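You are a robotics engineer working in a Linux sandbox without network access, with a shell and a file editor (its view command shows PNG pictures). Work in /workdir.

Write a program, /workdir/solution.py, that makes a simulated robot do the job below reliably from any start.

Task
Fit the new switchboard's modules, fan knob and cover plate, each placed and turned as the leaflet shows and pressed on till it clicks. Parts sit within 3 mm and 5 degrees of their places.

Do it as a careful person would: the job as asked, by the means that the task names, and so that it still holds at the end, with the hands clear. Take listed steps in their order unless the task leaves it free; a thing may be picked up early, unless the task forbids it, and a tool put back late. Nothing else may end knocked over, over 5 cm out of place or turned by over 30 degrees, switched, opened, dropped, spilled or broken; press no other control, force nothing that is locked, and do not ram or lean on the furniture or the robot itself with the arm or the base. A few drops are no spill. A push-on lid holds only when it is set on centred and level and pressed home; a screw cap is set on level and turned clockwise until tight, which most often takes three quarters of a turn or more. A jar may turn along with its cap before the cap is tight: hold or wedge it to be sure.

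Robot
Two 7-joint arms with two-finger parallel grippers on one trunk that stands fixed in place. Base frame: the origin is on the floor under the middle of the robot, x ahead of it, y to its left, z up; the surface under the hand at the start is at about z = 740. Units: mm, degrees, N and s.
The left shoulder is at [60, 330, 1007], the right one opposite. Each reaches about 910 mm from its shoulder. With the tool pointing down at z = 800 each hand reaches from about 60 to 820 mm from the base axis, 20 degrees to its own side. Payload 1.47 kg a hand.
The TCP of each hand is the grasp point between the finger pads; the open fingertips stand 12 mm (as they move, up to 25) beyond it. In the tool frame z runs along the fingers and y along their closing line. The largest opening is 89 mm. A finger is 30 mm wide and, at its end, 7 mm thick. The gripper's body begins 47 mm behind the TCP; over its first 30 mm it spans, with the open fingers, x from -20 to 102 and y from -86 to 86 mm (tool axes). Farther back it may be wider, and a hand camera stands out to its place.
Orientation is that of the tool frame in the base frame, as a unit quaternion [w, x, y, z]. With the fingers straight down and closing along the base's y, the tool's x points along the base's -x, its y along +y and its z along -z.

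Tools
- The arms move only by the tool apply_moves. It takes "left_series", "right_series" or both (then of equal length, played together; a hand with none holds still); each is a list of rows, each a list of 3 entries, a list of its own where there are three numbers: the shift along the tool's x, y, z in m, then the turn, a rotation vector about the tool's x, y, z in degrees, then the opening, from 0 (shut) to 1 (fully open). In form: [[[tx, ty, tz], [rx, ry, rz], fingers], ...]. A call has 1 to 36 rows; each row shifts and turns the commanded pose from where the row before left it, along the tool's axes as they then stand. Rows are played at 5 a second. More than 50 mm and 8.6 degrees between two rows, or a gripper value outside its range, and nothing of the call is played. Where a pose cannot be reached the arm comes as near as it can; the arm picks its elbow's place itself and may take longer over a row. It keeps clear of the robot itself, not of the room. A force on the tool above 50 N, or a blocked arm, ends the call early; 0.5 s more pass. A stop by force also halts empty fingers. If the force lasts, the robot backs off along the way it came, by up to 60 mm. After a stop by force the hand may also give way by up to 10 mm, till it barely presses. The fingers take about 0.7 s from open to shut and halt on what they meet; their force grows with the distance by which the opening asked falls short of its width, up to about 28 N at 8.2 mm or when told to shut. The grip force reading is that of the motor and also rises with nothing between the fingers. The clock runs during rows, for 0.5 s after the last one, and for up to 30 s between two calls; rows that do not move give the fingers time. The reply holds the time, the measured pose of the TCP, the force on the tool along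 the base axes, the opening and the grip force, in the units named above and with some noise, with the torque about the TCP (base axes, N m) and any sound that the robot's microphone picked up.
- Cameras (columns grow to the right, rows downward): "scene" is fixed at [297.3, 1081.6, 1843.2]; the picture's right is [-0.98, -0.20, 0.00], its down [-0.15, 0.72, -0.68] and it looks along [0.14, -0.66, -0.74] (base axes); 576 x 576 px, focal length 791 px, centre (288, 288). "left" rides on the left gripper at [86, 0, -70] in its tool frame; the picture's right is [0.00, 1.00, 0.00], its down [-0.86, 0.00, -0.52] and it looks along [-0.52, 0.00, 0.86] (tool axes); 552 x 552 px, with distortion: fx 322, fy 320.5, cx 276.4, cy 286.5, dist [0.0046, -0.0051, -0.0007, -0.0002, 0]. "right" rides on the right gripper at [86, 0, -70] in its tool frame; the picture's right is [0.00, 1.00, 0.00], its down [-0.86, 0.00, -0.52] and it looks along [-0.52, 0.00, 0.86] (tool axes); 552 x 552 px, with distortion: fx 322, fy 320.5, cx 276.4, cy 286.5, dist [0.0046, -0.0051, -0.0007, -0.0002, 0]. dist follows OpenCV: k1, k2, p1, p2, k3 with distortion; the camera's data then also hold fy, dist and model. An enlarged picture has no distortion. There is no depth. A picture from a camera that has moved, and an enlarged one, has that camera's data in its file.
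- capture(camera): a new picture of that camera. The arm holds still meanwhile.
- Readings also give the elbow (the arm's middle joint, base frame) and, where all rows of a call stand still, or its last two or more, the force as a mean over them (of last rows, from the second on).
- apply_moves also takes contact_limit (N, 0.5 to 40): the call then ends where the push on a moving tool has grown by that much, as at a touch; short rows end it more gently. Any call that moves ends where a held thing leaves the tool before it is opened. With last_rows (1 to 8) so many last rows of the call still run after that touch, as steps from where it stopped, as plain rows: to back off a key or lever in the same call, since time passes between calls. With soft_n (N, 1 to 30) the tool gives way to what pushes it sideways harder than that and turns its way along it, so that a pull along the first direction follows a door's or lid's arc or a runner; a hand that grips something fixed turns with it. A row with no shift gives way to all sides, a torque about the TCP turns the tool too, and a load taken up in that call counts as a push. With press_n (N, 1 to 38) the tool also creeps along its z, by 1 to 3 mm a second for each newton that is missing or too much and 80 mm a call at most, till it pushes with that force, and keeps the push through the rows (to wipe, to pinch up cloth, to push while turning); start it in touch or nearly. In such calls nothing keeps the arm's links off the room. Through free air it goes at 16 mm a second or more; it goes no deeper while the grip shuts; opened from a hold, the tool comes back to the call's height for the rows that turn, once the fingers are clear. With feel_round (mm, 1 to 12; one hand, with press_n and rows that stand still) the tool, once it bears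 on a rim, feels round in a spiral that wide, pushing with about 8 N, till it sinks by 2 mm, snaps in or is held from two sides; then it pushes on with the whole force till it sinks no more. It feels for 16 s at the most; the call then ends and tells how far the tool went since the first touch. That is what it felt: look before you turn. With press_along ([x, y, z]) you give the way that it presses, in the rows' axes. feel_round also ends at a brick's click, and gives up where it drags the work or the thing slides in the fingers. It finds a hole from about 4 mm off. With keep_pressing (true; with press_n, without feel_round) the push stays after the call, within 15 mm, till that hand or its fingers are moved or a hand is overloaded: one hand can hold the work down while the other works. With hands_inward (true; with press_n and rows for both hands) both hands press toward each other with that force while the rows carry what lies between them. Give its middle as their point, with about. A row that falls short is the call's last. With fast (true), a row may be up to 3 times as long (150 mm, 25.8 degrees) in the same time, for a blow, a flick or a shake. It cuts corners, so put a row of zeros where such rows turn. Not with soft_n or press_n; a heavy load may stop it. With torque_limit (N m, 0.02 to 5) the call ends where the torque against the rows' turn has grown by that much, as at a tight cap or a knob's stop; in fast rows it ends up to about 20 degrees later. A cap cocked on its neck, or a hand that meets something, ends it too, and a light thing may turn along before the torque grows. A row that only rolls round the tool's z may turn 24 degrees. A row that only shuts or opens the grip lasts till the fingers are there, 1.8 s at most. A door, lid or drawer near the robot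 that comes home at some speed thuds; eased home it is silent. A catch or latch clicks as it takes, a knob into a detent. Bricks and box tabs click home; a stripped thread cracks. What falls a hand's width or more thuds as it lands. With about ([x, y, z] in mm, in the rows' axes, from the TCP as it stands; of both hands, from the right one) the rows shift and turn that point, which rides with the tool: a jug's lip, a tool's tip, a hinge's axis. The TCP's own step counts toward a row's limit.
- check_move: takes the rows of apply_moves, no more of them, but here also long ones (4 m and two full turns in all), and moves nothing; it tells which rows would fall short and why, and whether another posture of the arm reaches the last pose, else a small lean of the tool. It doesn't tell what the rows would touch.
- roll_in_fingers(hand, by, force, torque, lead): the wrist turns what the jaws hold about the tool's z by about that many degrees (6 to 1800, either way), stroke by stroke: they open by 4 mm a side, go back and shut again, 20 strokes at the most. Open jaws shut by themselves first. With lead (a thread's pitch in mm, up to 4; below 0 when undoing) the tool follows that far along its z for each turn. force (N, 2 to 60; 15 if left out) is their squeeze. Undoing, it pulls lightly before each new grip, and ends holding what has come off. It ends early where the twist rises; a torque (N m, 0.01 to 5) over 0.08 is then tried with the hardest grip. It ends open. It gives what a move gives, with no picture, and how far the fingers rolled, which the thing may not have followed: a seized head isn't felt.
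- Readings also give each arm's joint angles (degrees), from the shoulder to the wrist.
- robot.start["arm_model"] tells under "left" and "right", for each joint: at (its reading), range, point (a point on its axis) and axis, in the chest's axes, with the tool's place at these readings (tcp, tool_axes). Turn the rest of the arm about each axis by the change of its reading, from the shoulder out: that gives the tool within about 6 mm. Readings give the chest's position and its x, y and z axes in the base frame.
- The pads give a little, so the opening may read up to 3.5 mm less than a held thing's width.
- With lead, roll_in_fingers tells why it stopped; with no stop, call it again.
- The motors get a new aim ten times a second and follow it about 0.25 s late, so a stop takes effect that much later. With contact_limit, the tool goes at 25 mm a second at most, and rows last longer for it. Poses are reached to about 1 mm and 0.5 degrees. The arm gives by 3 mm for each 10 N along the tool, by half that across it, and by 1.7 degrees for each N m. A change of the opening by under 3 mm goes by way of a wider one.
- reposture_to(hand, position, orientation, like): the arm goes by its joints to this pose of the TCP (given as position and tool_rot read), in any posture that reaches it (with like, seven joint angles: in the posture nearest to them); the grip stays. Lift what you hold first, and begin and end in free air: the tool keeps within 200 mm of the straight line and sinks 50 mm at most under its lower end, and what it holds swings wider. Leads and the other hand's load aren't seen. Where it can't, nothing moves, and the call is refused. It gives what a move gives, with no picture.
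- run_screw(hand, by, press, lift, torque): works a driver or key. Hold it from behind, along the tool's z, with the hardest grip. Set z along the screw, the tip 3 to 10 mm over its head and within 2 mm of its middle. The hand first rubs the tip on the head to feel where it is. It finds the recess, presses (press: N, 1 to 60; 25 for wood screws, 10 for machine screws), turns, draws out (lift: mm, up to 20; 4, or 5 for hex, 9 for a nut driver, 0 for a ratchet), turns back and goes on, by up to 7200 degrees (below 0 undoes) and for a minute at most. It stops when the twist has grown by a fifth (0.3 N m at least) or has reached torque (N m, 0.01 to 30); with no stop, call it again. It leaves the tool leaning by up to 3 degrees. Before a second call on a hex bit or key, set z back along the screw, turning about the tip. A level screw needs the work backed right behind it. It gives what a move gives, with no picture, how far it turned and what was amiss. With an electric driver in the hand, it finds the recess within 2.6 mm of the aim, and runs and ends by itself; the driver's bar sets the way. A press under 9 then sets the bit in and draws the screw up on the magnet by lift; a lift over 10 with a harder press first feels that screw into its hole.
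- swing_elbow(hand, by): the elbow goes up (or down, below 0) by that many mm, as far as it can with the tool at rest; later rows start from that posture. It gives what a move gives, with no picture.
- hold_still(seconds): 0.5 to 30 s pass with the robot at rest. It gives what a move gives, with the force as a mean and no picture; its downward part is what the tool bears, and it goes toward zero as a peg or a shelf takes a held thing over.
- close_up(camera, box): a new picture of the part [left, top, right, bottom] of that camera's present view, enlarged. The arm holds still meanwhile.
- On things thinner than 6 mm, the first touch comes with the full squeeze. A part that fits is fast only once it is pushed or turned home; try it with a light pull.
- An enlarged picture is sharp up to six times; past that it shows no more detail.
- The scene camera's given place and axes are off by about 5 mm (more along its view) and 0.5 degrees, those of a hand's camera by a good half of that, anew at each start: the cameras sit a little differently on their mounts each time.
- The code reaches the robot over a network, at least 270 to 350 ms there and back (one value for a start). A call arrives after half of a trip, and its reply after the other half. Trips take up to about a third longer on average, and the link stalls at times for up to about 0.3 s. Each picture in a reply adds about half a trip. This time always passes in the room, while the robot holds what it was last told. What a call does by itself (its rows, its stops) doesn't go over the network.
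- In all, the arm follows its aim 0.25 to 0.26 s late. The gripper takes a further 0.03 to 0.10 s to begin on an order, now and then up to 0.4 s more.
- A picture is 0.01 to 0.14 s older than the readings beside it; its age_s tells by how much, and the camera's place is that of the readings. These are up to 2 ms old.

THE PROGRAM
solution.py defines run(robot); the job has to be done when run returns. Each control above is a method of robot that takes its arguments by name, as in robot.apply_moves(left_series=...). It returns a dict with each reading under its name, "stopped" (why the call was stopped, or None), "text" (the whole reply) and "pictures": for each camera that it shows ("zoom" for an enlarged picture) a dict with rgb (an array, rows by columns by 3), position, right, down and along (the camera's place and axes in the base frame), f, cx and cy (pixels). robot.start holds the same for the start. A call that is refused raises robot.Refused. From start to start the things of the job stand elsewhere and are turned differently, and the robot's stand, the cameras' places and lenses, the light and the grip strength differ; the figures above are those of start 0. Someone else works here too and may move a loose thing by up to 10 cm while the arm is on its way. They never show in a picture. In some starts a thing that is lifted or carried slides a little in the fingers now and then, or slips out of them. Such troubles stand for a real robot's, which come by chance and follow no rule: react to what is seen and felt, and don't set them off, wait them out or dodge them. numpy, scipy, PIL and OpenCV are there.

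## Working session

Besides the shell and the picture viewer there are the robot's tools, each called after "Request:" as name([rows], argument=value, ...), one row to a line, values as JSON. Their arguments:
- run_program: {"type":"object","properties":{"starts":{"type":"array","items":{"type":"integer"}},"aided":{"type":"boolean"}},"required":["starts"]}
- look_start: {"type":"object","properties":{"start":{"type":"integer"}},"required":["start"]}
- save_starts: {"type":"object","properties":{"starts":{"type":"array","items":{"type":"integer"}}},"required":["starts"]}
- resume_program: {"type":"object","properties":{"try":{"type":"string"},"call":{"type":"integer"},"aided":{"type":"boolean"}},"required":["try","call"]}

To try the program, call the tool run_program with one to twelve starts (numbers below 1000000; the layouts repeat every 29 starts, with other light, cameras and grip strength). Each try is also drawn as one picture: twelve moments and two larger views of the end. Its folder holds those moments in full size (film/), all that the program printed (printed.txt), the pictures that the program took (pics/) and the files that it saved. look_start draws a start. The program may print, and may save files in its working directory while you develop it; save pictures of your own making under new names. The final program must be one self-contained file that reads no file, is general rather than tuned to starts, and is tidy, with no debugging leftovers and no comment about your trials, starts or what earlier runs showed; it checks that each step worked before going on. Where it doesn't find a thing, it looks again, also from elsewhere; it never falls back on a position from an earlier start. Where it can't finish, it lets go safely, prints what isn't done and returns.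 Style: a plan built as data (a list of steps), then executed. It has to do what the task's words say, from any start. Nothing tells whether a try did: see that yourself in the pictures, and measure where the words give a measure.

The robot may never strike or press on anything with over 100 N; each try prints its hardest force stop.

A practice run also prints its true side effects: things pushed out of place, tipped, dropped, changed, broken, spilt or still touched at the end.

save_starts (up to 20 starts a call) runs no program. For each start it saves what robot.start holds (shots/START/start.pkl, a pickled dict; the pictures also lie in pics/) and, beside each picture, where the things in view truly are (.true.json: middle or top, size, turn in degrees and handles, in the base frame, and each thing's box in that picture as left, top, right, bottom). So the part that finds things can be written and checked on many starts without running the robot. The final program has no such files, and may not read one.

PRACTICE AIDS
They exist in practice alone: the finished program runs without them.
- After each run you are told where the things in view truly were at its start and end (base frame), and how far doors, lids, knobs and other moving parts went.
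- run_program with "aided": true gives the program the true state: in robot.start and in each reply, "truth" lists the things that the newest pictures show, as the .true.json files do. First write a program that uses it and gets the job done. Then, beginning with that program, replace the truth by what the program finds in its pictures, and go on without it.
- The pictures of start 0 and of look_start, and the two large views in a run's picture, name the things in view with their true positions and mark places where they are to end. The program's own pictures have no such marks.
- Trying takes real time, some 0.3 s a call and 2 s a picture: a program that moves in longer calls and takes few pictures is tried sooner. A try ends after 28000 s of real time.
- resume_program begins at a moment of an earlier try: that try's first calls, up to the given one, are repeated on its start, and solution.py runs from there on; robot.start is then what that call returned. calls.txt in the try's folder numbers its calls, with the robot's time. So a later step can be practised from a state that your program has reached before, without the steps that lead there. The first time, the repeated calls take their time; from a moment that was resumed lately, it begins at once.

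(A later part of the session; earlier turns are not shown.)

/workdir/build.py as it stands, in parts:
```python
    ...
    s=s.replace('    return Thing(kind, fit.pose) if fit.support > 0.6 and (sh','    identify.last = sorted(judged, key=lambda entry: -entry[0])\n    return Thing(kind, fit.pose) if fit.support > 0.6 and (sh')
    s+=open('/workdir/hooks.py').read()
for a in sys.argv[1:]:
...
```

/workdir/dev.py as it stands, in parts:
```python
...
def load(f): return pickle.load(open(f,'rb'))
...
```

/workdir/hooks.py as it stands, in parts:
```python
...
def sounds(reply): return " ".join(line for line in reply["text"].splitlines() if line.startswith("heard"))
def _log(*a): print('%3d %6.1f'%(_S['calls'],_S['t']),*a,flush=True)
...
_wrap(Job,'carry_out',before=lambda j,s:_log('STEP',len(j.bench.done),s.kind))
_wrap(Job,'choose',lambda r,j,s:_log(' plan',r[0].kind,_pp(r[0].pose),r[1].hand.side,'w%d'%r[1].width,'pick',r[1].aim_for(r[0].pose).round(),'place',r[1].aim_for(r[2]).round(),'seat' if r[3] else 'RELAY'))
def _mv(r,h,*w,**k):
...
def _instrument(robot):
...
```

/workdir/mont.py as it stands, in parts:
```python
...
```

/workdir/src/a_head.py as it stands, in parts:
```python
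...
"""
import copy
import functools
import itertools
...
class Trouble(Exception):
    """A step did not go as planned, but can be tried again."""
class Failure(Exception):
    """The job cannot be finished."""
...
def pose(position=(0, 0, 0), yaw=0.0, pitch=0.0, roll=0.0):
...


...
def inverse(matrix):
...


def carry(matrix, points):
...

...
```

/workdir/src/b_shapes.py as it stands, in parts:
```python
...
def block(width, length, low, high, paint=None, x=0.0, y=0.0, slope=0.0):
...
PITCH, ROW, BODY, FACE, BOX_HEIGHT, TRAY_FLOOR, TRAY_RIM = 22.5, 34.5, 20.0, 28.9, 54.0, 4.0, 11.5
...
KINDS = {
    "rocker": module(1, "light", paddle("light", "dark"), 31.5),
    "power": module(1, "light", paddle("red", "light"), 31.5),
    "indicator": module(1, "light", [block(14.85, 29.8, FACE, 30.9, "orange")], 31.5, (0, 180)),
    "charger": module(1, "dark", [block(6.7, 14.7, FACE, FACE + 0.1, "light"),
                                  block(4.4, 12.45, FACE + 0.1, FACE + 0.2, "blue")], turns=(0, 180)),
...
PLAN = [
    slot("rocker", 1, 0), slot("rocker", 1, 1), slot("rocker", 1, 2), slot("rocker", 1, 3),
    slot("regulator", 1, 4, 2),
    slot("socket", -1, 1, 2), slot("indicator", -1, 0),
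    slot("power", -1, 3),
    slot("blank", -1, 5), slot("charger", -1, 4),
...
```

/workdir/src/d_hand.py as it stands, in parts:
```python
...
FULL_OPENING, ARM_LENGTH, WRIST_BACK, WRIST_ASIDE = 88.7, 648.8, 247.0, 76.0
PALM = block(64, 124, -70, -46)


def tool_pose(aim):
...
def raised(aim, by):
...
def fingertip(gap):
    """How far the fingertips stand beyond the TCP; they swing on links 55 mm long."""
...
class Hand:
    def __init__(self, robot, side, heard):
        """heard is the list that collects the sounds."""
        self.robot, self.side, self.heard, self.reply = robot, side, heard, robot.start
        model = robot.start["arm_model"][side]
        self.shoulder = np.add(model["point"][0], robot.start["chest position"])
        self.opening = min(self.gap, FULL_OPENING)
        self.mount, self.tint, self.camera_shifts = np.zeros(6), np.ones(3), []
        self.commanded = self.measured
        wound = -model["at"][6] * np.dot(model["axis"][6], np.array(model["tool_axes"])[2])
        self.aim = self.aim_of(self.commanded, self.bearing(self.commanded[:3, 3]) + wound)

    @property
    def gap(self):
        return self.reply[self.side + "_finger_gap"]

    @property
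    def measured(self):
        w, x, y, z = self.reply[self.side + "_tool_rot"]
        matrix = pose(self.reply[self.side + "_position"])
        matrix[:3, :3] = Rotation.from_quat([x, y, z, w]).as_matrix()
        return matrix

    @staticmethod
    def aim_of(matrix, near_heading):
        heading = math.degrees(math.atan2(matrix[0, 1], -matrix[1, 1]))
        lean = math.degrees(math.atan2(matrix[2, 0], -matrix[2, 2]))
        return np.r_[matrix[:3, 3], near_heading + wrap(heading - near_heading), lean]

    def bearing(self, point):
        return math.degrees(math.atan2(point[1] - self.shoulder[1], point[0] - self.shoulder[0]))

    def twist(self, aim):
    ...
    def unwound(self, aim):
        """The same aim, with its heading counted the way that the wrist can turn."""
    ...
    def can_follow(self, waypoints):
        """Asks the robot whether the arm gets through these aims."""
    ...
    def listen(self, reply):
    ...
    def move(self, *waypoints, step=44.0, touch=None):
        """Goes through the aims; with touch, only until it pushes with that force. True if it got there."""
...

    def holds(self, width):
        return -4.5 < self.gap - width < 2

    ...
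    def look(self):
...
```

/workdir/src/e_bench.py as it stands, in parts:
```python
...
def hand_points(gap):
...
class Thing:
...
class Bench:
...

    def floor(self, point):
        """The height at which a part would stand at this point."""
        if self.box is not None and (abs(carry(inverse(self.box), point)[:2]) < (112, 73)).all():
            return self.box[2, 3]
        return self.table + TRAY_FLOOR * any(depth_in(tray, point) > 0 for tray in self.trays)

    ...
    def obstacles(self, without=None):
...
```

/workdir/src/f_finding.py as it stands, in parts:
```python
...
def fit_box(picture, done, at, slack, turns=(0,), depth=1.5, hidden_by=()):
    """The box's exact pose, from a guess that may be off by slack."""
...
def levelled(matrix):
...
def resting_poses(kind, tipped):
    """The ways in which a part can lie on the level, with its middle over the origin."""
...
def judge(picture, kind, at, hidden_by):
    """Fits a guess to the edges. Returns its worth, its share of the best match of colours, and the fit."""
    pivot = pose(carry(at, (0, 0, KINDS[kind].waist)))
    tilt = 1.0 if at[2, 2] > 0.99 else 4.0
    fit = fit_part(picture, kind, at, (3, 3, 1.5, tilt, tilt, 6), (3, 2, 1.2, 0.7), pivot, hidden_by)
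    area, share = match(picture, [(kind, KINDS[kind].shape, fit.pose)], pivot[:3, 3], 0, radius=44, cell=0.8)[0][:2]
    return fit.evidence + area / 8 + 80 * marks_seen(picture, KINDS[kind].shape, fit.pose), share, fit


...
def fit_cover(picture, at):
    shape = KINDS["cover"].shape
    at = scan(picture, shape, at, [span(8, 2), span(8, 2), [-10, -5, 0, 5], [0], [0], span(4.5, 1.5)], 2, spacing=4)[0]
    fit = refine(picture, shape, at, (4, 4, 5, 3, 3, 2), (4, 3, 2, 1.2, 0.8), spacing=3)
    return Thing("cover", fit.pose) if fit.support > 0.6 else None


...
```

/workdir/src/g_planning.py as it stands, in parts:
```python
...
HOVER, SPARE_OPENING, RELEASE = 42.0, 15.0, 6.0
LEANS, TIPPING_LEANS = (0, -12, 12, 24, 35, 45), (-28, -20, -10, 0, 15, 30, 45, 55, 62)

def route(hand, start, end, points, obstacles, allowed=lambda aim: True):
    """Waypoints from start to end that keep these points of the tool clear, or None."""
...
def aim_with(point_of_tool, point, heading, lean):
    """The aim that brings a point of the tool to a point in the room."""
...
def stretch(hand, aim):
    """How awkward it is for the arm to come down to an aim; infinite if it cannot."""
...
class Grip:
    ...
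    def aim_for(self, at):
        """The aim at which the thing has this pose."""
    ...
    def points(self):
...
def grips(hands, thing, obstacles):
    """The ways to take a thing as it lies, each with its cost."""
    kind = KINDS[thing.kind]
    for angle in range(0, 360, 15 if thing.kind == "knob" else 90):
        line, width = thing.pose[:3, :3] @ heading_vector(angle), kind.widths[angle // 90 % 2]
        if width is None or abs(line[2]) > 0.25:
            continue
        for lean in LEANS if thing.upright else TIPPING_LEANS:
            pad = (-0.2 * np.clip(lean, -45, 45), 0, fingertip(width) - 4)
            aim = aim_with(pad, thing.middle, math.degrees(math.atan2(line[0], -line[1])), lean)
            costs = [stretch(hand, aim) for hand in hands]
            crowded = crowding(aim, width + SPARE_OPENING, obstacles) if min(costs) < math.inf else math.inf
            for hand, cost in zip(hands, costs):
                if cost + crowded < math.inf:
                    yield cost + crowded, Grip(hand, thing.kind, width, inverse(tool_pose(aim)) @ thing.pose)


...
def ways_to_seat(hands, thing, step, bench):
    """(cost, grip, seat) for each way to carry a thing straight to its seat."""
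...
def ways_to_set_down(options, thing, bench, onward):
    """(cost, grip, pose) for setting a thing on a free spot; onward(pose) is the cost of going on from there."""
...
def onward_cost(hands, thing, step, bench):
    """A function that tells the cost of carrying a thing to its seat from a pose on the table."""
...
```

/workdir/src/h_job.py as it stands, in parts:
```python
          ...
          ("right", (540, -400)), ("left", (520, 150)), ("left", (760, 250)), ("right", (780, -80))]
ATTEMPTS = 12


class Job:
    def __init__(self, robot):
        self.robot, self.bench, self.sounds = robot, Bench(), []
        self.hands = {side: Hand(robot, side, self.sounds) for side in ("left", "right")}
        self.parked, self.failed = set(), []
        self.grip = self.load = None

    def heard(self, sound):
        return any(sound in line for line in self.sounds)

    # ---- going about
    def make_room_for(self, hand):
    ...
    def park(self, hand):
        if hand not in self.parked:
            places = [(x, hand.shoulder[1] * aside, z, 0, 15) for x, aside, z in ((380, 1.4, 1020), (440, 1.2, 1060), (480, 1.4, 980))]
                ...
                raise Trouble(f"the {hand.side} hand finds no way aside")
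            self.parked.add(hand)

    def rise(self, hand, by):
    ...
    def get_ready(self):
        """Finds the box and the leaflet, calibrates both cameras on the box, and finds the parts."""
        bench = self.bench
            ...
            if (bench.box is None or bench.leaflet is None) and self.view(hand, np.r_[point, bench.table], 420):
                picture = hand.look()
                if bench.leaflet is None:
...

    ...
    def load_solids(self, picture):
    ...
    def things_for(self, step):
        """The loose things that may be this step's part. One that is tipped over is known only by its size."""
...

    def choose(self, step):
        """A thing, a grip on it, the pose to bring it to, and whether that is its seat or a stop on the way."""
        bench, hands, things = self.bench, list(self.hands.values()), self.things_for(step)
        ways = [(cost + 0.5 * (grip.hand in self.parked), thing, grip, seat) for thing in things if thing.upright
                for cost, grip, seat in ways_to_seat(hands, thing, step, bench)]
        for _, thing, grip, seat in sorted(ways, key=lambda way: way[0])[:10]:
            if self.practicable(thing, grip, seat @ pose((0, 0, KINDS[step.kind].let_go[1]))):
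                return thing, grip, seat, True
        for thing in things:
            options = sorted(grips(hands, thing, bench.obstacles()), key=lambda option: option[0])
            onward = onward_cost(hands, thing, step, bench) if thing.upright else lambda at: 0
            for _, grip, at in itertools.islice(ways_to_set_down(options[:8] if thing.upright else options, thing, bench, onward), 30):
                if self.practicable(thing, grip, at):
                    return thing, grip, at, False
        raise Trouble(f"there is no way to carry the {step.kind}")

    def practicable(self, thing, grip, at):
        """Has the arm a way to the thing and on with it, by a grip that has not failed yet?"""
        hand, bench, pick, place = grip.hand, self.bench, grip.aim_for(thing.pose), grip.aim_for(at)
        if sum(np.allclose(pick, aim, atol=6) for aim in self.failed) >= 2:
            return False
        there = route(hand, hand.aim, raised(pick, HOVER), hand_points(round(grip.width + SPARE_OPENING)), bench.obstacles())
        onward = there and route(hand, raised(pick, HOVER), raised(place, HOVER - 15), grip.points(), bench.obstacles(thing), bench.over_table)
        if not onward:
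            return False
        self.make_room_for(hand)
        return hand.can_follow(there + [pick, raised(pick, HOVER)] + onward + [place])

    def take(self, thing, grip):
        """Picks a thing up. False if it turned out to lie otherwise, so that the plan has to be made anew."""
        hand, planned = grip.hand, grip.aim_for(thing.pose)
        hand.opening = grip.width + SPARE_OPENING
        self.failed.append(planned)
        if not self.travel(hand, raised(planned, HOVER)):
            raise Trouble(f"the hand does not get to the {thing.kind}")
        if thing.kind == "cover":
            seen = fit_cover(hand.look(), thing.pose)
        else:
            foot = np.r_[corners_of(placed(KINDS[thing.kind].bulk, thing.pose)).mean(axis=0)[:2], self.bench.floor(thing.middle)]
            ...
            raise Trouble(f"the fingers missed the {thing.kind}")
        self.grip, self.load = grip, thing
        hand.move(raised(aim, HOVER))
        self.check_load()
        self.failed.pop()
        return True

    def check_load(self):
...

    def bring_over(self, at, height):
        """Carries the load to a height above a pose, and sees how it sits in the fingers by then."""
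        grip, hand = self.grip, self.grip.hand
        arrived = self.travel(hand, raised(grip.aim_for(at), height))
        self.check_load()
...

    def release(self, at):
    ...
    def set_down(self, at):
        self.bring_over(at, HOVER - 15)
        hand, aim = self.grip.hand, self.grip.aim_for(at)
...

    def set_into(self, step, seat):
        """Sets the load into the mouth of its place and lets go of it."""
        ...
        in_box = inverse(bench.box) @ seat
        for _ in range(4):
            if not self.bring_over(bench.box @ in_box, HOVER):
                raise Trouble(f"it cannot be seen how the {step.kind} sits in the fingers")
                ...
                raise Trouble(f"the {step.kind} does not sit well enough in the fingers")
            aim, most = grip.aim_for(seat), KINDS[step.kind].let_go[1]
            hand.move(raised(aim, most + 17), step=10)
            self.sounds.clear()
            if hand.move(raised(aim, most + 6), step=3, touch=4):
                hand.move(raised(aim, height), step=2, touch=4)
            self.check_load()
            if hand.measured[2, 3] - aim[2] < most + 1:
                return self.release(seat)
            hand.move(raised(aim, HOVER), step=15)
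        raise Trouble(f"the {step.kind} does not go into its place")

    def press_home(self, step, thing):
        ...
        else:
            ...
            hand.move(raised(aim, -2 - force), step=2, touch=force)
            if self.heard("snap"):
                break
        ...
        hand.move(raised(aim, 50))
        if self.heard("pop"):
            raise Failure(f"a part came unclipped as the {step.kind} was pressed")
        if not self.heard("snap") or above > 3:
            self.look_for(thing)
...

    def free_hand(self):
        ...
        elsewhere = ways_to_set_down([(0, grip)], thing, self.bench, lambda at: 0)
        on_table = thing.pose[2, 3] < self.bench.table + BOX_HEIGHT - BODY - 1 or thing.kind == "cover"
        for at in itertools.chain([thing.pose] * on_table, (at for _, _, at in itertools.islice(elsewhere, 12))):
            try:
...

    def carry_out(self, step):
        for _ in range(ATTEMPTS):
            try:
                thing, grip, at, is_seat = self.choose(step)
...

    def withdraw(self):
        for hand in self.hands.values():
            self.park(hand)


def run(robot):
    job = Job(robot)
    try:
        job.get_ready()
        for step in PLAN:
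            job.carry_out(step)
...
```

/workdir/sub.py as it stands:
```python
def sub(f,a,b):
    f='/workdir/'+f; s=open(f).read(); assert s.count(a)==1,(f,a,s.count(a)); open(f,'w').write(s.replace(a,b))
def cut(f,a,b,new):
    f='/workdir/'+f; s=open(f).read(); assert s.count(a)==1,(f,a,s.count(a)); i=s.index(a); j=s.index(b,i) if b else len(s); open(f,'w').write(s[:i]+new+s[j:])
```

```bash
cd /workdir; ./py - <<'EOF'
from sub import *
sub('src/a_head.py','import copy\n','import contextlib\nimport copy\n')
G='src/g_planning.py'
sub(G,'''LEANS, TIPPING_LEANS =''','''DEPTHS = (8, 4)   # how far below a thing's waist the fingertips go; the deeper, the more it may slide
LEANS, TIPPING_LEANS =''')
sub(G,'''        for lean in LEANS if thing.upright else TIPPING_LEANS:
            pad = (-0.2 * np.clip(lean, -45, 45), 0, fingertip(width) - 4)
            aim = aim_with(pad, thing.middle, math.degrees(math.atan2(line[0], -line[1])), lean)
            costs = [stretch(hand, aim) for hand in hands]
''','''        for lean, depth in itertools.product(LEANS if thing.upright else TIPPING_LEANS, DEPTHS):
            pad = (-0.2 * np.clip(lean, -45, 45), 0, fingertip(width) - depth)
            aim = aim_with(pad, thing.middle, math.degrees(math.atan2(line[0], -line[1])), lean)
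            costs = [stretch(hand, aim) + (max(DEPTHS) - depth) / 4 for hand in hands]
''')
F='src/f_finding.py'
sub(F,"tilt = 1.0 if at[2, 2] > 0.99 else 4.0","tilt = 0.05 if at[2, 2] > 0.9999 else 5.0")
sub(F,'''    return Thing("cover", fit.pose) if fit.support > 0.6 else None''','''    return Thing("cover", fit.pose) if fit.support > 0.6 else None''')
D='src/d_hand.py'
sub(D,'''PALM = block(64, 124, -70, -46)
''','''PALM = block(64, 124, -70, -46)
EASY_POSTURE = [0, -30, 0, 135, 0, 60, 0]
''')
sub(D,'''    @staticmethod
    def aim_of(''','''    @property
    def wound(self):
        """Has the upper arm rolled so far that the shoulder may meet its stops?"""
        return abs(self.reply[self.side + "_joint angles"][2]) > 70

    @staticmethod
    def aim_of(''')
sub(D,'''                self.commanded = self.measured
                self.aim = self.unwound(self.aim_of(self.commanded, 0))
                return False
''','''                self.take_stock()
                return False
''')
sub(D,'''    def holds(self, width):''','''    def take_stock(self):
        """The hand's aim is where it stands."""
        self.commanded = self.measured
        self.aim = self.unwound(self.aim_of(self.commanded, 0))

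    def unwind(self):
        with contextlib.suppress(self.robot.Refused):
            self.reply = self.listen(self.robot.reposture_to(
                hand=self.side, position=self.reply[self.side + "_position"],
                orientation=self.reply[self.side + "_tool_rot"], like=EASY_POSTURE))
            self.take_stock()

    def holds(self, width):''')
J='src/h_job.py'
sub(J,'''ATTEMPTS = 12
''','''# Where a part's mouth is felt for: along the hand's heading, and along its closing line.
SEARCH = [(0, 0), (0, 0), (1.3, 0), (-1.3, 0), (0, 1.2), (0, -1.2), (2.6, 0), (-2.6, 0)]
ATTEMPTS = 14
''')
sub(J,"self.parked, self.failed = set(), []","self.parked, self.tried = set(), []")
sub(J,'''            self.parked.add(hand)
''','''            if hand.wound:
                hand.unwind()
            self.parked.add(hand)
''')
cut(J,'    def choose(self, step):','    def take(self, thing, grip):','''    def choose(self, step):
        """A thing, a grip on it, the pose to bring it to, and whether that is its seat or a stop on the way."""
        things = self.things_for(step)
        for hand in self.hands.values():
            if hand.wound:
                self.park(hand)
        for most_tries in (1, ATTEMPTS):
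            for thing, grip, at, is_seat in self.options(step, things):
                pick = grip.aim_for(thing.pose)
                if sum(np.allclose(pick, aim, atol=6) for aim in self.tried) <= most_tries and self.practicable(thing, grip, at, is_seat):
                    self.tried.append(pick)
                    return thing, grip, at, is_seat
        raise Trouble(f"there is no way to carry the {step.kind}")

    def options(self, step, things):
        """First the ways straight to the seat, then those to a spot from which it is easier."""
        bench, hands = self.bench, list(self.hands.values())
        ways = [(cost + 0.5 * (grip.hand in self.parked), thing, grip, seat) for thing in things if thing.upright
                for cost, grip, seat in ways_to_seat(hands, thing, step, bench)]
        for _, thing, grip, seat in sorted(ways, key=lambda way: way[0])[:16]:
            yield thing, grip, seat, True
        for thing in things:
            takes = sorted(grips(hands, thing, bench.obstacles()), key=lambda option: option[0])
            onward = onward_cost(hands, thing, step, bench) if thing.upright else lambda at: 0
            for _, grip, at in itertools.islice(ways_to_set_down(takes[:8] if thing.upright else takes, thing, bench, onward), 30):
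                yield thing, grip, at, False

    def practicable(self, thing, grip, at, is_seat):
        """Has the arm a way to the thing, and on with it?"""
        hand, bench, pick, place = grip.hand, self.bench, grip.aim_for(thing.pose), grip.aim_for(at)
        there = route(hand, hand.aim, raised(pick, HOVER), hand_points(round(grip.width + SPARE_OPENING)), bench.obstacles())
        onward = there and route(hand, raised(pick, HOVER), raised(place, HOVER), grip.points(), bench.obstacles(thing), bench.over_table)
        if not onward:
            return False
        self.make_room_for(hand)
        return hand.can_follow(there + [pick, raised(pick, HOVER)] + onward + [raised(place, 10 * is_seat)])

''')
sub(J,"        self.failed.append(planned)\n","")
sub(J,'''        self.grip, self.load = grip, thing
        hand.move(raised(aim, HOVER))
        self.check_load()
        self.failed.pop()
''','''        missed = carry(inverse(hand.measured), thing.middle) - carry(grip.held, (0, 0, KINDS[thing.kind].waist))
        grip.held = pose(missed * (1, 0, 1)) @ grip.held
        self.grip, self.load = grip, thing
        hand.move(raised(aim, HOVER))
        self.check_load()
''')
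sub(J,"self.bring_over(at, HOVER - 15)","self.bring_over(at)")
sub(J,'''    def bring_over(self, at, height):
        """Carries the load to a height above a pose, and sees how it sits in the fingers by then."""''','''    def bring_over(self, at):
        """Carries the load to above a pose, and sees how it sits in the fingers by then."""''')
sub(J,"raised(grip.aim_for(at), height))","raised(grip.aim_for(at), HOVER))")
cut(J,"        for _ in range(4):\n            if not self.bring_over(bench.box @ in_box, HOVER):","            picture = hand.look()","""        for offset in SEARCH:
            if not self.bring_over(bench.box @ in_box):
                raise Trouble(f"it cannot be seen how the {step.kind} sits in the fingers")
""")
cut(J,"            aim, most = grip.aim_for(seat), KINDS[step.kind].let_go[1]","        raise Trouble(f\"the {step.kind} does not go into its place\")",'''            aim, most = grip.aim_for(seat), KINDS[step.kind].let_go[1]
            aim[:3] += carry(pose(yaw=aim[3]), (*offset, 0))
            hand.move(raised(aim, most + 19), step=10)
            self.sounds.clear()
            if hand.move(raised(aim, most + 9), step=3, touch=4):
                for force in (4, 7):
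                    if hand.move(raised(aim, height), step=2, touch=force) or hand.measured[2, 3] - aim[2] < height + 3:
                        self.check_load()
                        return self.release(seat)
            hand.move(raised(aim, HOVER), step=15)
''')
sub(J,'''        on_table = thing.pose[2, 3] < self.bench.table + BOX_HEIGHT - BODY - 1 or thing.kind == "cover"
        for at in itertools.chain([thing.pose] * on_table, (at for _, _, at in itertools.islice(elsewhere, 12))):''','''        back = [thing.pose] if thing.kind == "cover" or not self.bench.on_box(thing.middle) else []
        for at in itertools.chain(back, (at for _, _, at in itertools.islice(elsewhere, 12))):''')
sub(J,'''    def carry_out(self, step):
''','''    def carry_out(self, step):
        self.tried = []
''')
sub(J,'''    def withdraw(self):
        for hand in self.hands.values():
            self.park(hand)
''','''    def withdraw(self):
        """Lowers what is still held till it stands, lets go, and takes the hands out of the way."""
        if self.grip is not None:
            hand = self.grip.hand
            hand.move(raised(hand.aim, self.bench.table - hand.aim[2]), step=5, touch=3)
            self.release(hand.measured @ self.grip.held)
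        for hand in self.hands.values():
            with contextlib.suppress(Trouble):
                self.park(hand)
''')
E='src/e_bench.py'
sub(E,'''    def floor(self, point):
        """The height at which a part would stand at this point."""
        if self.box is not None and (abs(carry(inverse(self.box), point)[:2]) < (112, 73)).all():
''','''    def on_box(self, point):
        return self.box is not None and (abs(carry(inverse(self.box), point)[:2]) < (112, 73)).all()

    def floor(self, point):
        """The height at which a part would stand at this point."""
        if self.on_box(point):
''')
sub('hooks.py',"'seat' if r[3] else 'RELAY'))","'seat' if r[3] else 'RELAY','d%.0f'%(fingertip(r[1].width)-carry(r[1].held,(0,0,KINDS[r[1].kind].waist))[2]),np.round(r[1].hand.reply[r[1].hand.side+'_joint angles'])))\n_wrap(Hand,'unwind',lambda r,h:_log('   unwound',h.side,np.round(h.reply[h.side+'_joint angles'])),lambda h:_log('   wound',h.side,np.round(h.reply[h.side+'_joint angles'])))")
EOF
cat > tmp/x2.py <<'EOF'
def run(robot):
    _instrument(robot)
    job=Job(robot); job.get_ready(); bench=job.bench
    def probe(step,offs):
        job.tried=[]
        while True:
            thing,grip,at,ok=job.choose(step)
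            if job.take(thing,grip): break
        hand=grip.hand; job.bring_over(at)
        pic=hand.look(); in_box=inverse(bench.box)@at; bench.box=levelled(fit_box(pic,bench.done,bench.box,6,hidden_by=job.load_solids(pic)).pose); seat=bench.box@in_box
        aim0=grip.aim_for(seat); least,most=KINDS[step.kind].let_go
        for off in offs:
            aim=aim0.copy(); aim[:3]+=carry(pose(yaw=aim[3]),(*off,0))
            hand.move(raised(aim,most+14),step=10); hand.move(raised(aim,most+9),step=3,touch=4)
            e=carry(pose(yaw=-aim[3]),hand.measured[:3,3]-aim0[:3])
            hand.move(raised(aim,least-(2 if step.kind=='knob' else 0)),step=2,touch=4)
            e2=carry(pose(yaw=-aim[3]),hand.measured[:3,3]-aim0[:3])
            print('PROBE',step.kind,off,'before',e.round(1),'after',e2.round(1),hand.reply['stopped'] and 'stop',hand.reply[hand.side+'_contact_force'],hand.reply[hand.side+'_torque'])
            hand.move(raised(aim,most+14),step=5)
        job.set_into(step,seat); job.press_home(step,thing)
    probe(PLAN[4],[(0,0),(1,0),(2,0),(3,0),(-1,0),(-2,0),(-3,0),(0,1),(0,2),(0,-1),(0,-2)])
    probe(PLAN[10],[(0,0),(1,0),(2,0),(3,0),(5,0),(-1,0),(-2,0),(-3,0),(0,2),(0,-2),(0,0)])
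    job.withdraw()
    print(('.'*99+'\n')*18)
EOF
python3 build.py --dev tmp/x2.py
```

```text
1598 lines
```

Request:
run_program(starts=[0], aided=true)

```text
start 0: the program crashed; ended at 410 s after 248 calls; force stops 0; side effects: regulator knob is still touched; picture: runs/020_start0/film.png
truly, at the start (base frame, mm): grid box middle [586.0, 72.0, 767.0], turned -91.0 degrees; rocker module middle [470.0, -213.0, 760.0], turned 107.0 degrees; rocker module middle [395.0, -403.0, 756.0], turned 128.0 degrees; rocker module middle [544.0, -173.0, 760.0], turned -155.0 degrees; rocker module middle [747.0, -398.0, 756.0], turned -40.0 degrees; regulator module middle [624.0, -177.0, 764.0], turned -26.0 degrees; indicator module middle [371.0, -194.0, 756.0], turned 30.0 degrees; socket module middle [608.0, -284.0, 759.0], turned 9.0 degrees; power module middle [729.0, -311.0, 756.0], turned 142.0 degrees; charger module middle [433.0, 59.0, 755.0], turned -126.0 degrees; blank module middle [523.0, -339.0, 759.0], turned 149.0 degrees; fan knob middle [720.0, -84.0, 747.0], turned 173.0 degrees; cover plate middle [519.0, 429.0, 756.0], turned -162.0 degrees; module tray middle [565.0, -240.0, 745.0], turned -90.0 degrees; cover tray middle [541.0, 376.0, 746.0], turned -84.0 degrees
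truly, at the end (base frame, mm): grid box middle [586.0, 72.0, 767.0], turned -91.0 degrees; rocker module middle [470.0, -213.0, 760.0], turned 107.0 degrees; rocker module middle [395.0, -403.0, 756.0], turned 128.0 degrees; rocker module middle [544.0, -173.0, 760.0], turned -155.0 degrees; regulator module middle [621.0, 24.0, 836.0], turned -86.0 degrees; indicator module middle [371.0, -194.0, 756.0], turned 30.0 degrees; socket module middle [608.0, -284.0, 759.0], turned 9.0 degrees; charger module middle [433.0, 59.0, 755.0], turned -126.0 degrees; blank module middle [523.0, -339.0, 759.0], turned 149.0 degrees; fan knob middle [620.0, 26.0, 853.0], turned -90.0 degrees; cover plate middle [519.0, 429.0, 756.0], turned -162.0 degrees; switchboard leaflet middle [878.0, 48.0, 873.0], turned -98.0 degrees; module tray middle [565.0, -240.0, 745.0], turned -90.0 degrees; cover tray middle [541.0, 376.0, 746.0], turned -84.0 degrees
-0.  -0. ] turn [ 0.2  0.  -0.5]  | err [-1.9  2.2  3.8] y-1.5 tilt7
220  376.2   box p47 [586.2  71.5 793.1] y-91.0 t0.0 sup0.96  | err [ 0.2 -0.5 -0.9] y0.0 tilt0
222  380.4    move r stop to [621.9  21.8 847.6 120.7  24. ] off [0.2 0.5 8.7 0.  0.1] F [ 0.2 -0.1  1.1] gap 25.4  
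226  383.0   inhand p48 shift [-5.1  0.3  4.6] turn [ 0.1 -0.  -0.4]  | err [-0.  -0.7 -3. ] y-0.6 tilt6
227  383.0   box p49 [586.3  71.4 793.1] y-91.0 t0.1 sup0.96  | err [ 0.3 -0.7 -0.9] y0.0 tilt0
229  387.7    move r stop to [622.4  25.1 854.  120.3  24. ] off [-0.7  0.1  2.7 -0.1  0.2] F [-0.3 -0.5  0.2] gap 25.4  
233  390.4   inhand p50 shift [ 0.   0.1 -0. ] turn [-0.1 -0.   0.2]  | err [-0.  -0.2 -2.7] y-1.3 tilt6
234  390.4   box p51 [586.3  71.4 793.1] y-91.0 t0.1 sup0.96  | err [ 0.2 -0.6 -0.9] y0.0 tilt0
236  395.0    move r ok to [619.9  26.7 853.9 120.6  24. ] off [ 0.7  0.4  1.5  0.  -0.3] F [ 0.  -0.3  2.6] gap 25.4  
237  396.4    move r stop to [619.9  26.7 841.9 120.6  24. ] off [ 0.6  0.2 13.5  0.  -0. ] F [-0.7  1.1  1.3] gap 25.4  
238  398.0    move r stop to [619.9  26.7 841.9 120.6  24. ] off [ 0.6  0.1 13.5  0.  -0.2] F [-2.  -0.4  1.3] gap 25.4  
242  400.5   inhand p52 shift [-0. -0.  0.] turn [ 0.2 -0.  -0.3]  | err [-0.5 -0.5 -3. ] y-0.6 tilt7
243  400.5   box p53 [586.3  71.6 793.1] y-90.9 t0.0 sup0.96  | err [ 0.3 -0.4 -0.9] y0.1 tilt0
245  405.2    move r ok to [622.6  22.4 853.9 120.2  24. ] off [-1.4  0.2  1.9 -0.   0.2] F [-1.6  1.8  1.4] gap 25.4  
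246  406.5    move r stop to [622.6  22.4 841.9 120.2  24. ] off [-1.2  0.2 13.9 -0.   0.3] F [-2.5  0.5  1.7] gap 25.4  
247  408.1    move r stop to [622.6  22.4 841.9 120.2  24. ] off [ 1.5 -1.5 14.7 -0.2  0.1] F [-0.3 -0.7  1.4] gap 25.4  
Traceback (most recent call last):
  File "solution.py", line 1596, in run
    probe(PLAN[10],[(0,0),(1,0),(2,0),(3,0),(5,0),(-1,0),(-2,0),(-3,0),(0,2),(0,-2),(0,0)])
    ~~~~~^^^^^^^^^^^^^^^^^^^^^^^^^^^^^^^^^^^^^^^^^^^^^^^^^^^^^^^^^^^^^^^^^^^^^^^^^^^^^^^^^^
  File "solution.py", line 1594, in probe
    job.set_into(step,seat); job.press_home(step,thing)
    ~~~~~~~~~~~~^^^^^^^^^^^
  File "solution.py", line 1427, in set_into
    raise Trouble(f"the {step.kind} does not go into its place")
<run_path>.Trouble: the knob does not go into its place
```

```bash
cd /workdir; grep -h "PROBE\|SOUND\|plan\|inhand\|wound\|Trace\|Error" runs/020*/printed.txt | sed -e 's/  */ /g' | cut -c1-190
```

```text
 34 67.8 wound right [-156. 50. 142. 144. -30. 66. 3.]
 35 72.1 unwound right [ -7. -40. -15. 146. -6. 58. -18.]
 63 128.0 plan regulator [ 623.9 -177.2 744.2] y-26.2 t0.0 right w44 pick [ 624. -177. 785. 64. -0.] place [620. 26. 813. -1. -0.] seat d8 [ 5. 13. -3. 92. 1. 56. -1.]
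 73 181.5 inhand p31 shift [ 0.4 -0.1 2.7] turn [-0.1 -0. 0.6] | err [ 0.3 -0.1 -0.4] y-0.6 tilt1
PROBE regulator (0, 0) before [ 0.3 0.3 22.4] after [0.4 0.4 9.6] None [-0.5, -0.7, -0.2] [-0.03, -0.03, -0.05]
PROBE regulator (1, 0) before [ 1.9 -0. 23.1] after [ 0.6 -0.1 9.9] None [0.0, -0.4, 0.0] [-0.03, -0.02, 0.01]
PROBE regulator (2, 0) before [ 2. 0.4 23.3] after [ 2.9 0.7 21.2] stop [-0.8, -0.2, 1.1] [0.01, -0.05, 0.01]
PROBE regulator (3, 0) before [ 2.5 -0.6 22.5] after [ 3.2 -0.2 21.1] stop [-1.2, 0.5, 0.3] [-0.03, 0.0, 0.0]
PROBE regulator (-1, 0) before [-0.7 0.1 23. ] after [ 0.2 -0.4 9.8] None [2.7, 1.0, 0.7] [0.03, -0.09, -0.08]
PROBE regulator (-2, 0) before [-1.8 -0.1 22.7] after [-1.5 -0.2 21. ] stop [-1.2, -0.7, 0.5] [0.0, 0.01, 0.01]
PROBE regulator (-3, 0) before [-3.4 0.4 22.3] after [-3.1 -0.5 20.9] stop [0.0, 0.4, 0.2] [0.0, 0.05, -0.01]
PROBE regulator (0, 1) before [ 0.1 1.8 23.2] after [0.6 0.5 9.4] None [1.3, -0.7, -0.2] [0.01, -0.02, -0.02]
PROBE regulator (0, 2) before [-0.2 2.2 22.6] after [ 0.1 2.1 21.3] stop [0.4, 0.7, 0.8] [0.02, -0.01, 0.0]
PROBE regulator (0, -1) before [ 0.2 -1.5 23.8] after [ 0.2 -0.3 10. ] None [-0.1, 3.1, 0.0] [0.09, 0.02, -0.08]
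PROBE regulator (0, -2) before [-0.4 -2.7 22.4] after [-0.4 -1.3 20.5] stop [-0.7, -0.6, 0.1] [0.03, 0.01, 0.0]
121 247.4 inhand p33 shift [ 0. -0. -0.1] turn [-0. -0. 0.1] | err [ 0.3 -0.5 0.3] y-0.3 tilt1
131 263.7 SOUND heard: snap
133 265.1 plan knob [720. -83.9 740.3] y173.3 t0.0 right w26 pick [716. -86. 772. 23. 24.] place [622. 22. 834. 119. 24.] seat d4 [31. 44. 2. 68. -2. 68. 34.]
143 283.7 inhand p36 shift [ 1. -0.4 -0.7] turn [-0.3 0. 0.6] | err [-0.8 0.6 1.3] y0.1 tilt0
PROBE knob (0, 0) before [-0.7 0.6 18.2] after [ 0.2 -0.1 3.9] None [-2.0, 0.6, 1.0] [0.04, 0.08, 0.01]
148 291.8 SOUND heard: pop
151 296.2 SOUND heard: snap
PROBE knob (1, 0) before [ 1.7 0.1 17. ] after [1.1 0.2 3.8] None [0.5, -0.4, 1.0] [0.02, -0.02, -0.02]
PROBE knob (2, 0) before [ 1.6 0.2 16.1] after [1.4 0.2 4.3] None [0.2, -2.2, 0.7] [-0.07, -0.06, 0.01]
PROBE knob (3, 0) before [ 2.8 -0.1 20.8] after [ 2.1 -0.2 4.7] None [-0.8, -2.7, 0.9] [-0.13, 0.07, -0.03]
PROBE knob (5, 0) before [ 4.5 -0.3 18.8] after [ 4.5 0.2 11.4] stop [0.6, -3.5, -1.6] [-0.11, -0.06, -0.03]
PROBE knob (-1, 0) before [-0.2 -0.4 22.9] after [-0.2 0.8 23. ] stop [0.9, -0.3, 1.0] [0.05, 0.0, -0.03]
PROBE knob (-2, 0) before [-2.5 -1.1 23.4] after [-2.1 -0.2 23. ] stop [0.3, 0.1, 0.8] [0.01, -0.01, -0.03]
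PROBE knob (-3, 0) before [-4. 0.1 23.3] after [-3.3 -1. 23.3] stop [0.5, 0.7, 1.4] [-0.03, -0.03, 0.01]
PROBE knob (0, 2) before [-0.4 2.1 22.8] after [-0.6 2.7 22.6] stop [-0.1, -0.9, -0.4] [-0.01, 0.01, 0.0]
PROBE knob (0, -2) before [ 2.2 -0.5 21.9] after [ 2.5 -0.6 21.9] stop [-0.9, 0.0, 0.9] [-0.03, 0.03, 0.03]
PROBE knob (0, 0) before [ 0.2 -0.6 23.2] after [ 0.7 0.4 21.9] stop [-0.3, 1.0, 0.4] [-0.03, 0.03, 0.02]
191 348.6 inhand p38 shift [ 2.9 -0.2 -2.1] turn [-0.4 0. 0.8] | err [-2. 2.3 3.9] y-0.8 tilt7
198 355.2 inhand p40 shift [-0.1 -0.1 0. ] turn [-0.2 0. 0.4] | err [-2.2 2.4 3.9] y-1.8 tilt6
205 362.2 inhand p42 shift [ 0. -0. 0.1] turn [-0.1 -0. 0.2] | err [-2.4 1.9 3.7] y-1.5 tilt6
212 369.1 inhand p44 shift [0. 0. 0.1] turn [-0. 0. 0.1] | err [-2.6 1.5 3.6] y-2.1 tilt6
219 376.2 inhand p46 shift [-0.1 -0. -0. ] turn [ 0.2 0. -0.5] | err [-1.9 2.2 3.8] y-1.5 tilt7
226 383.0 inhand p48 shift [-5.1 0.3 4.6] turn [ 0.1 -0. -0.4] | err [-0. -0.7 -3. ] y-0.6 tilt6
233 390.4 inhand p50 shift [ 0. 0.1 -0. ] turn [-0.1 -0. 0.2] | err [-0. -0.2 -2.7] y-1.3 tilt6
242 400.5 inhand p52 shift [-0. -0. 0.] turn [ 0.2 -0. -0.3] | err [-0.5 -0.5 -3. ] y-0.6 tilt7
Traceback (most recent call last):
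```

```bash
cd /workdir
./py - <<'EOF'
from sub import *
J='src/h_job.py'
sub(J,'''    def heard(self, sound):
        return any(sound in line for line in self.sounds)
''','''    def clicks(self):
        """How many more parts were heard to snap in than to pop out."""
        return " ".join(self.sounds).count("snap") - " ".join(self.sounds).count("pop")
''')
sub(J,"            self.sounds.clear()\n","")
sub(J,'''            if self.heard("snap"):''','''            if self.clicks() > len(bench.done):''')
sub(J,'''        if self.heard("pop"):
            raise Failure(f"a part came unclipped as the {step.kind} was pressed")
        if not self.heard("snap") or above > 3:''','''        if self.clicks() <= len(bench.done) or above > 3:''')
EOF
cat dump.py | head -30; ls shots/0 shots/0/pics; python3 -c "
import json;d=json.load(open('/workdir/shots/0/pics/000_scene.true.json'));print(type(d), str(d)[:700])"
```

```text
import json,sys,pickle
for s in range(29):
    T={}
    seen=[]
    for c in ['scene','right','left']:
        try: d=json.load(open(f'shots/{s}/pics/000_{c}.true.json'))
        except: continue
        for t in d['things']:
            k=(t['name'],tuple(t['centre']))
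            if k not in T: T[k]=t
    st=pickle.load(open(f'shots/{s}/start.pkl','rb'))
    print('---',s,st['left_position'],st['right_position'],st['chest position'])
    print('  '+'; '.join(f"{t['name'].replace(' module','')} {[int(x) for x in t['centre']]} {int(t['yaw'])}"+(f" tilt{t['tilt']}" if t['tilt'] else '') for k,t in T.items()))
shots/0:
pics
start.pkl

shots/0/pics:
000_left.json
000_left.png
000_left.true.json
000_right.json
000_right.png
000_right.true.json
000_scene.json
000_scene.png
000_scene.true.json
<class 'dict'> {'time_s': 0.0, 'things': [{'name': 'grid box', 'centre': [586.0, 72.0, 767.0], 'size': [290.0, 200.0, 54.0], 'yaw': -91.0, 'tilt': 0, 'foot_top_z': [740.0, 794.0], 'box': [168, 206, 308, 335]}, {'name': 'rocker module', 'centre': [470.0, -213.0, 760.0], 'size': [22.0, 45.0, 32.0], 'yaw': 107.0, 'tilt': 0, 'foot_top_z': [744.0, 776.0]}, {'name': 'rocker module', 'centre': [395.0, -403.0, 756.0], 'size': [22.0, 45.0, 32.0], 'yaw': 128.0, 'tilt': 0, 'foot_top_z': [740.0, 772.0]}, {'name': 'rocker module', 'centre': [544.0, -173.0, 760.0], 'size': [22.0, 45.0, 32.0], 'yaw': -155.0, 'tilt': 0, 'foot_top_z': [744.0, 776.0], 'box': [282, 171, 297, 196]}, {'name': 'rocker module', 'centre': [747.0,
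```

```bash
cd /workdir; grep -n "clicks" src/h_job.py | cut -c1-140; cat > tmp/plan.py <<'EOF'
# offline planner test: plan.py [layouts...]
from dev import *
class Fake:
    class Refused(Exception): pass
    def __init__(s,st): s.start=st
    def check_move(s,**k): return {'text':''}
def setup(s):
    st=load(f'shots/{s}/start.pkl'); job=Job(Fake(st)); b=job.bench; T={}
    for c in ['scene','right','left']:
        try: d=json.load(open(f'shots/{s}/pics/000_{c}.true.json'))
        except: continue
        for t in d['things']: T[t['name'],tuple(t['centre'])]=t
    b.wood[:]=1; xs=[]
    for t in T.values():
        n=t['name']; c=np.array(t['centre'])
        if n=='grid box': b.box=pose(c+(0,0,27),t['yaw'])
        elif 'leaflet' in n: b.leaflet=pose((*c[:2],740),t['yaw'])@pose((0,-95,0))
        elif 'tray' in n: b.trays.append(np.float32(carry(pose(c,t['yaw']),[(i*t['size'][0]/2,j*t['size'][1]/2,0) for i,j in((-1,-1),(1,-1),(1,1),(-1,1))])[:,:2]))
        else:
            k=[k for k in KINDS if k in n]
            if k:
                at=pose((*c[:2],t['foot_top_z'][0]),t['yaw'])
                if t['tilt']>45: at=at@list(resting_poses(k[0],True))[0]
                b.things.append(Thing(k[0],at))
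        if 'leaflet' not in n: xs.append(c[0])
    x0=min(xs)-45; b.edge=np.float32([(x0,-560),(1100,-560),(1100,800),(x0,800)])
    def park(h):
        h.aim=h.unwound((380,h.shoulder[1]*1.4,1020,0,15)); h.commanded=tool_pose(h.aim); job.parked.add(h)
    job.park=park; job.survey=lambda *a:None
    for h in job.hands.values(): park(h)
    return job
if __name__=='__main__':
  for s in [int(a) for a in sys.argv[1:]] or range(29):
    job=setup(s); b=job.bench; out=[]; t0=time.process_time()
    if b.box is None: print(s,'no box'); continue
    for step in PLAN:
        job.tried=[]; o=step.kind[:4]+':'
        for _ in range(4):
            try: thing,grip,at,seat=job.choose(step)
            except Trouble as e: o+='?' if 'seen' in str(e) else 'NOWAY'; thing=None; break
            a=grip.aim_for(thing.pose); d=fingertip(grip.width)-carry(grip.held,(0,0,KINDS[thing.kind].waist))[2]
            o+='%s%d/%d%s'%(grip.hand.side[0],grip.width//10,a[4],'s' if d<6 else '')
            h=grip.hand; h.aim=raised(grip.aim_for(at),42); h.commanded=tool_pose(h.aim); job.parked.discard(h)
            thing.pose=at
            if seat: break
            o+='>'
        if thing: b.things.remove(thing)
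        b.done.append(step); out.append(o)
    print(s,b.box[:2,3],' '.join(out),'%.0fs'%(time.process_time()-t0),flush=True)
EOF
timeout 500 ./py -m cProfile -s tottime tmp/plan.py 0 18 2>&1 | head -28 | cut -c1-220
```

```text
18:    def clicks(self):
330:            if self.clicks() > len(bench.done):
334:        if self.clicks() <= len(bench.done) or above > 3:
0 [586.  72.] rock:l4/0 rock:l4/0 rock:r4/0 rock:r4/0 regu:r4/0 sock:r4/0 indi:r4/0 powe:r4/0 blan:r4/0 char:r4/0 knob:r2/0 cove:l2/0 9s
18 [644. 161.] rock:l4/0 rock:l4/0 rock:l4/35 rock:r4/0>l4/0 regu:l4/12 sock:l4/0 indi:l4/0 powe:r4/54s>l4/0 blan:r4/0 char:r2/12>l4/0 knob:r2/12s>l2/0 cove:l2/0 62s
         23208742 function calls (23191902 primitive calls) in 73.130 seconds

   Ordered by: internal time

   ncalls  tottime  percall  cumtime  percall filename:lineno(function)
    51908   12.596    0.000   24.914    0.000 <string>:87(__init__)
   351155   10.553    0.000   14.681    0.000 <string>:33(pose)
   493263    8.948    0.000   14.106    0.000 <string>:100(distance)
  1252845    5.417    0.000    5.417    0.000 {method 'reduce' of 'numpy.ufunc' objects}
   410643    3.157    0.000    3.559    0.000 <string>:52(carry)
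   162840    2.316    0.000    4.693    0.000 _linalg.py:557(inv)
    51908    1.800    0.000    4.252    0.000 _arraysetops_impl.py:348(_unique1d)
   351395    1.388    0.000    1.900    0.000 _twodim_base_impl.py:176(eye)
    43066    1.162    0.000    1.579    0.000 _index_tricks_impl.py:344(__getitem__)
   349871    1.036    0.000    1.036    0.000 {built-in method numpy.array}
   207632    0.985    0.000    1.454    0.000 numeric.py:1420(normalize_axis_tuple)
    51908    0.955    0.000   10.005    0.000 _arraysetops_impl.py:145(unique)
    51908    0.870    0.000    1.056    0.000 _internal.py:450(_promote_fields)
    51908    0.772    0.000    0.772    0.000 {method 'sort' of 'numpy.ndarray' objects}
   100132    0.740    0.000    8.505    0.000 <string>:570(spare_reach)
   103816    0.738    0.000    2.524    0.000 numeric.py:1482(moveaxis)
    59760    0.726    0.000    1.800    0.000 <string>:93(moved)
   703482    0.646    0.000    1.062    0.000 __init__.py:330(_compile)
   703014    0.616    0.000    0.616    0.000 {method 'match' of 're.Pattern' objects}
   702510    0.613    0.000    2.231    0.000 __init__.py:164(match)
  1341031    0.595    0.000    0.595    0.000 {built-in method builtins.isinstance}
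```

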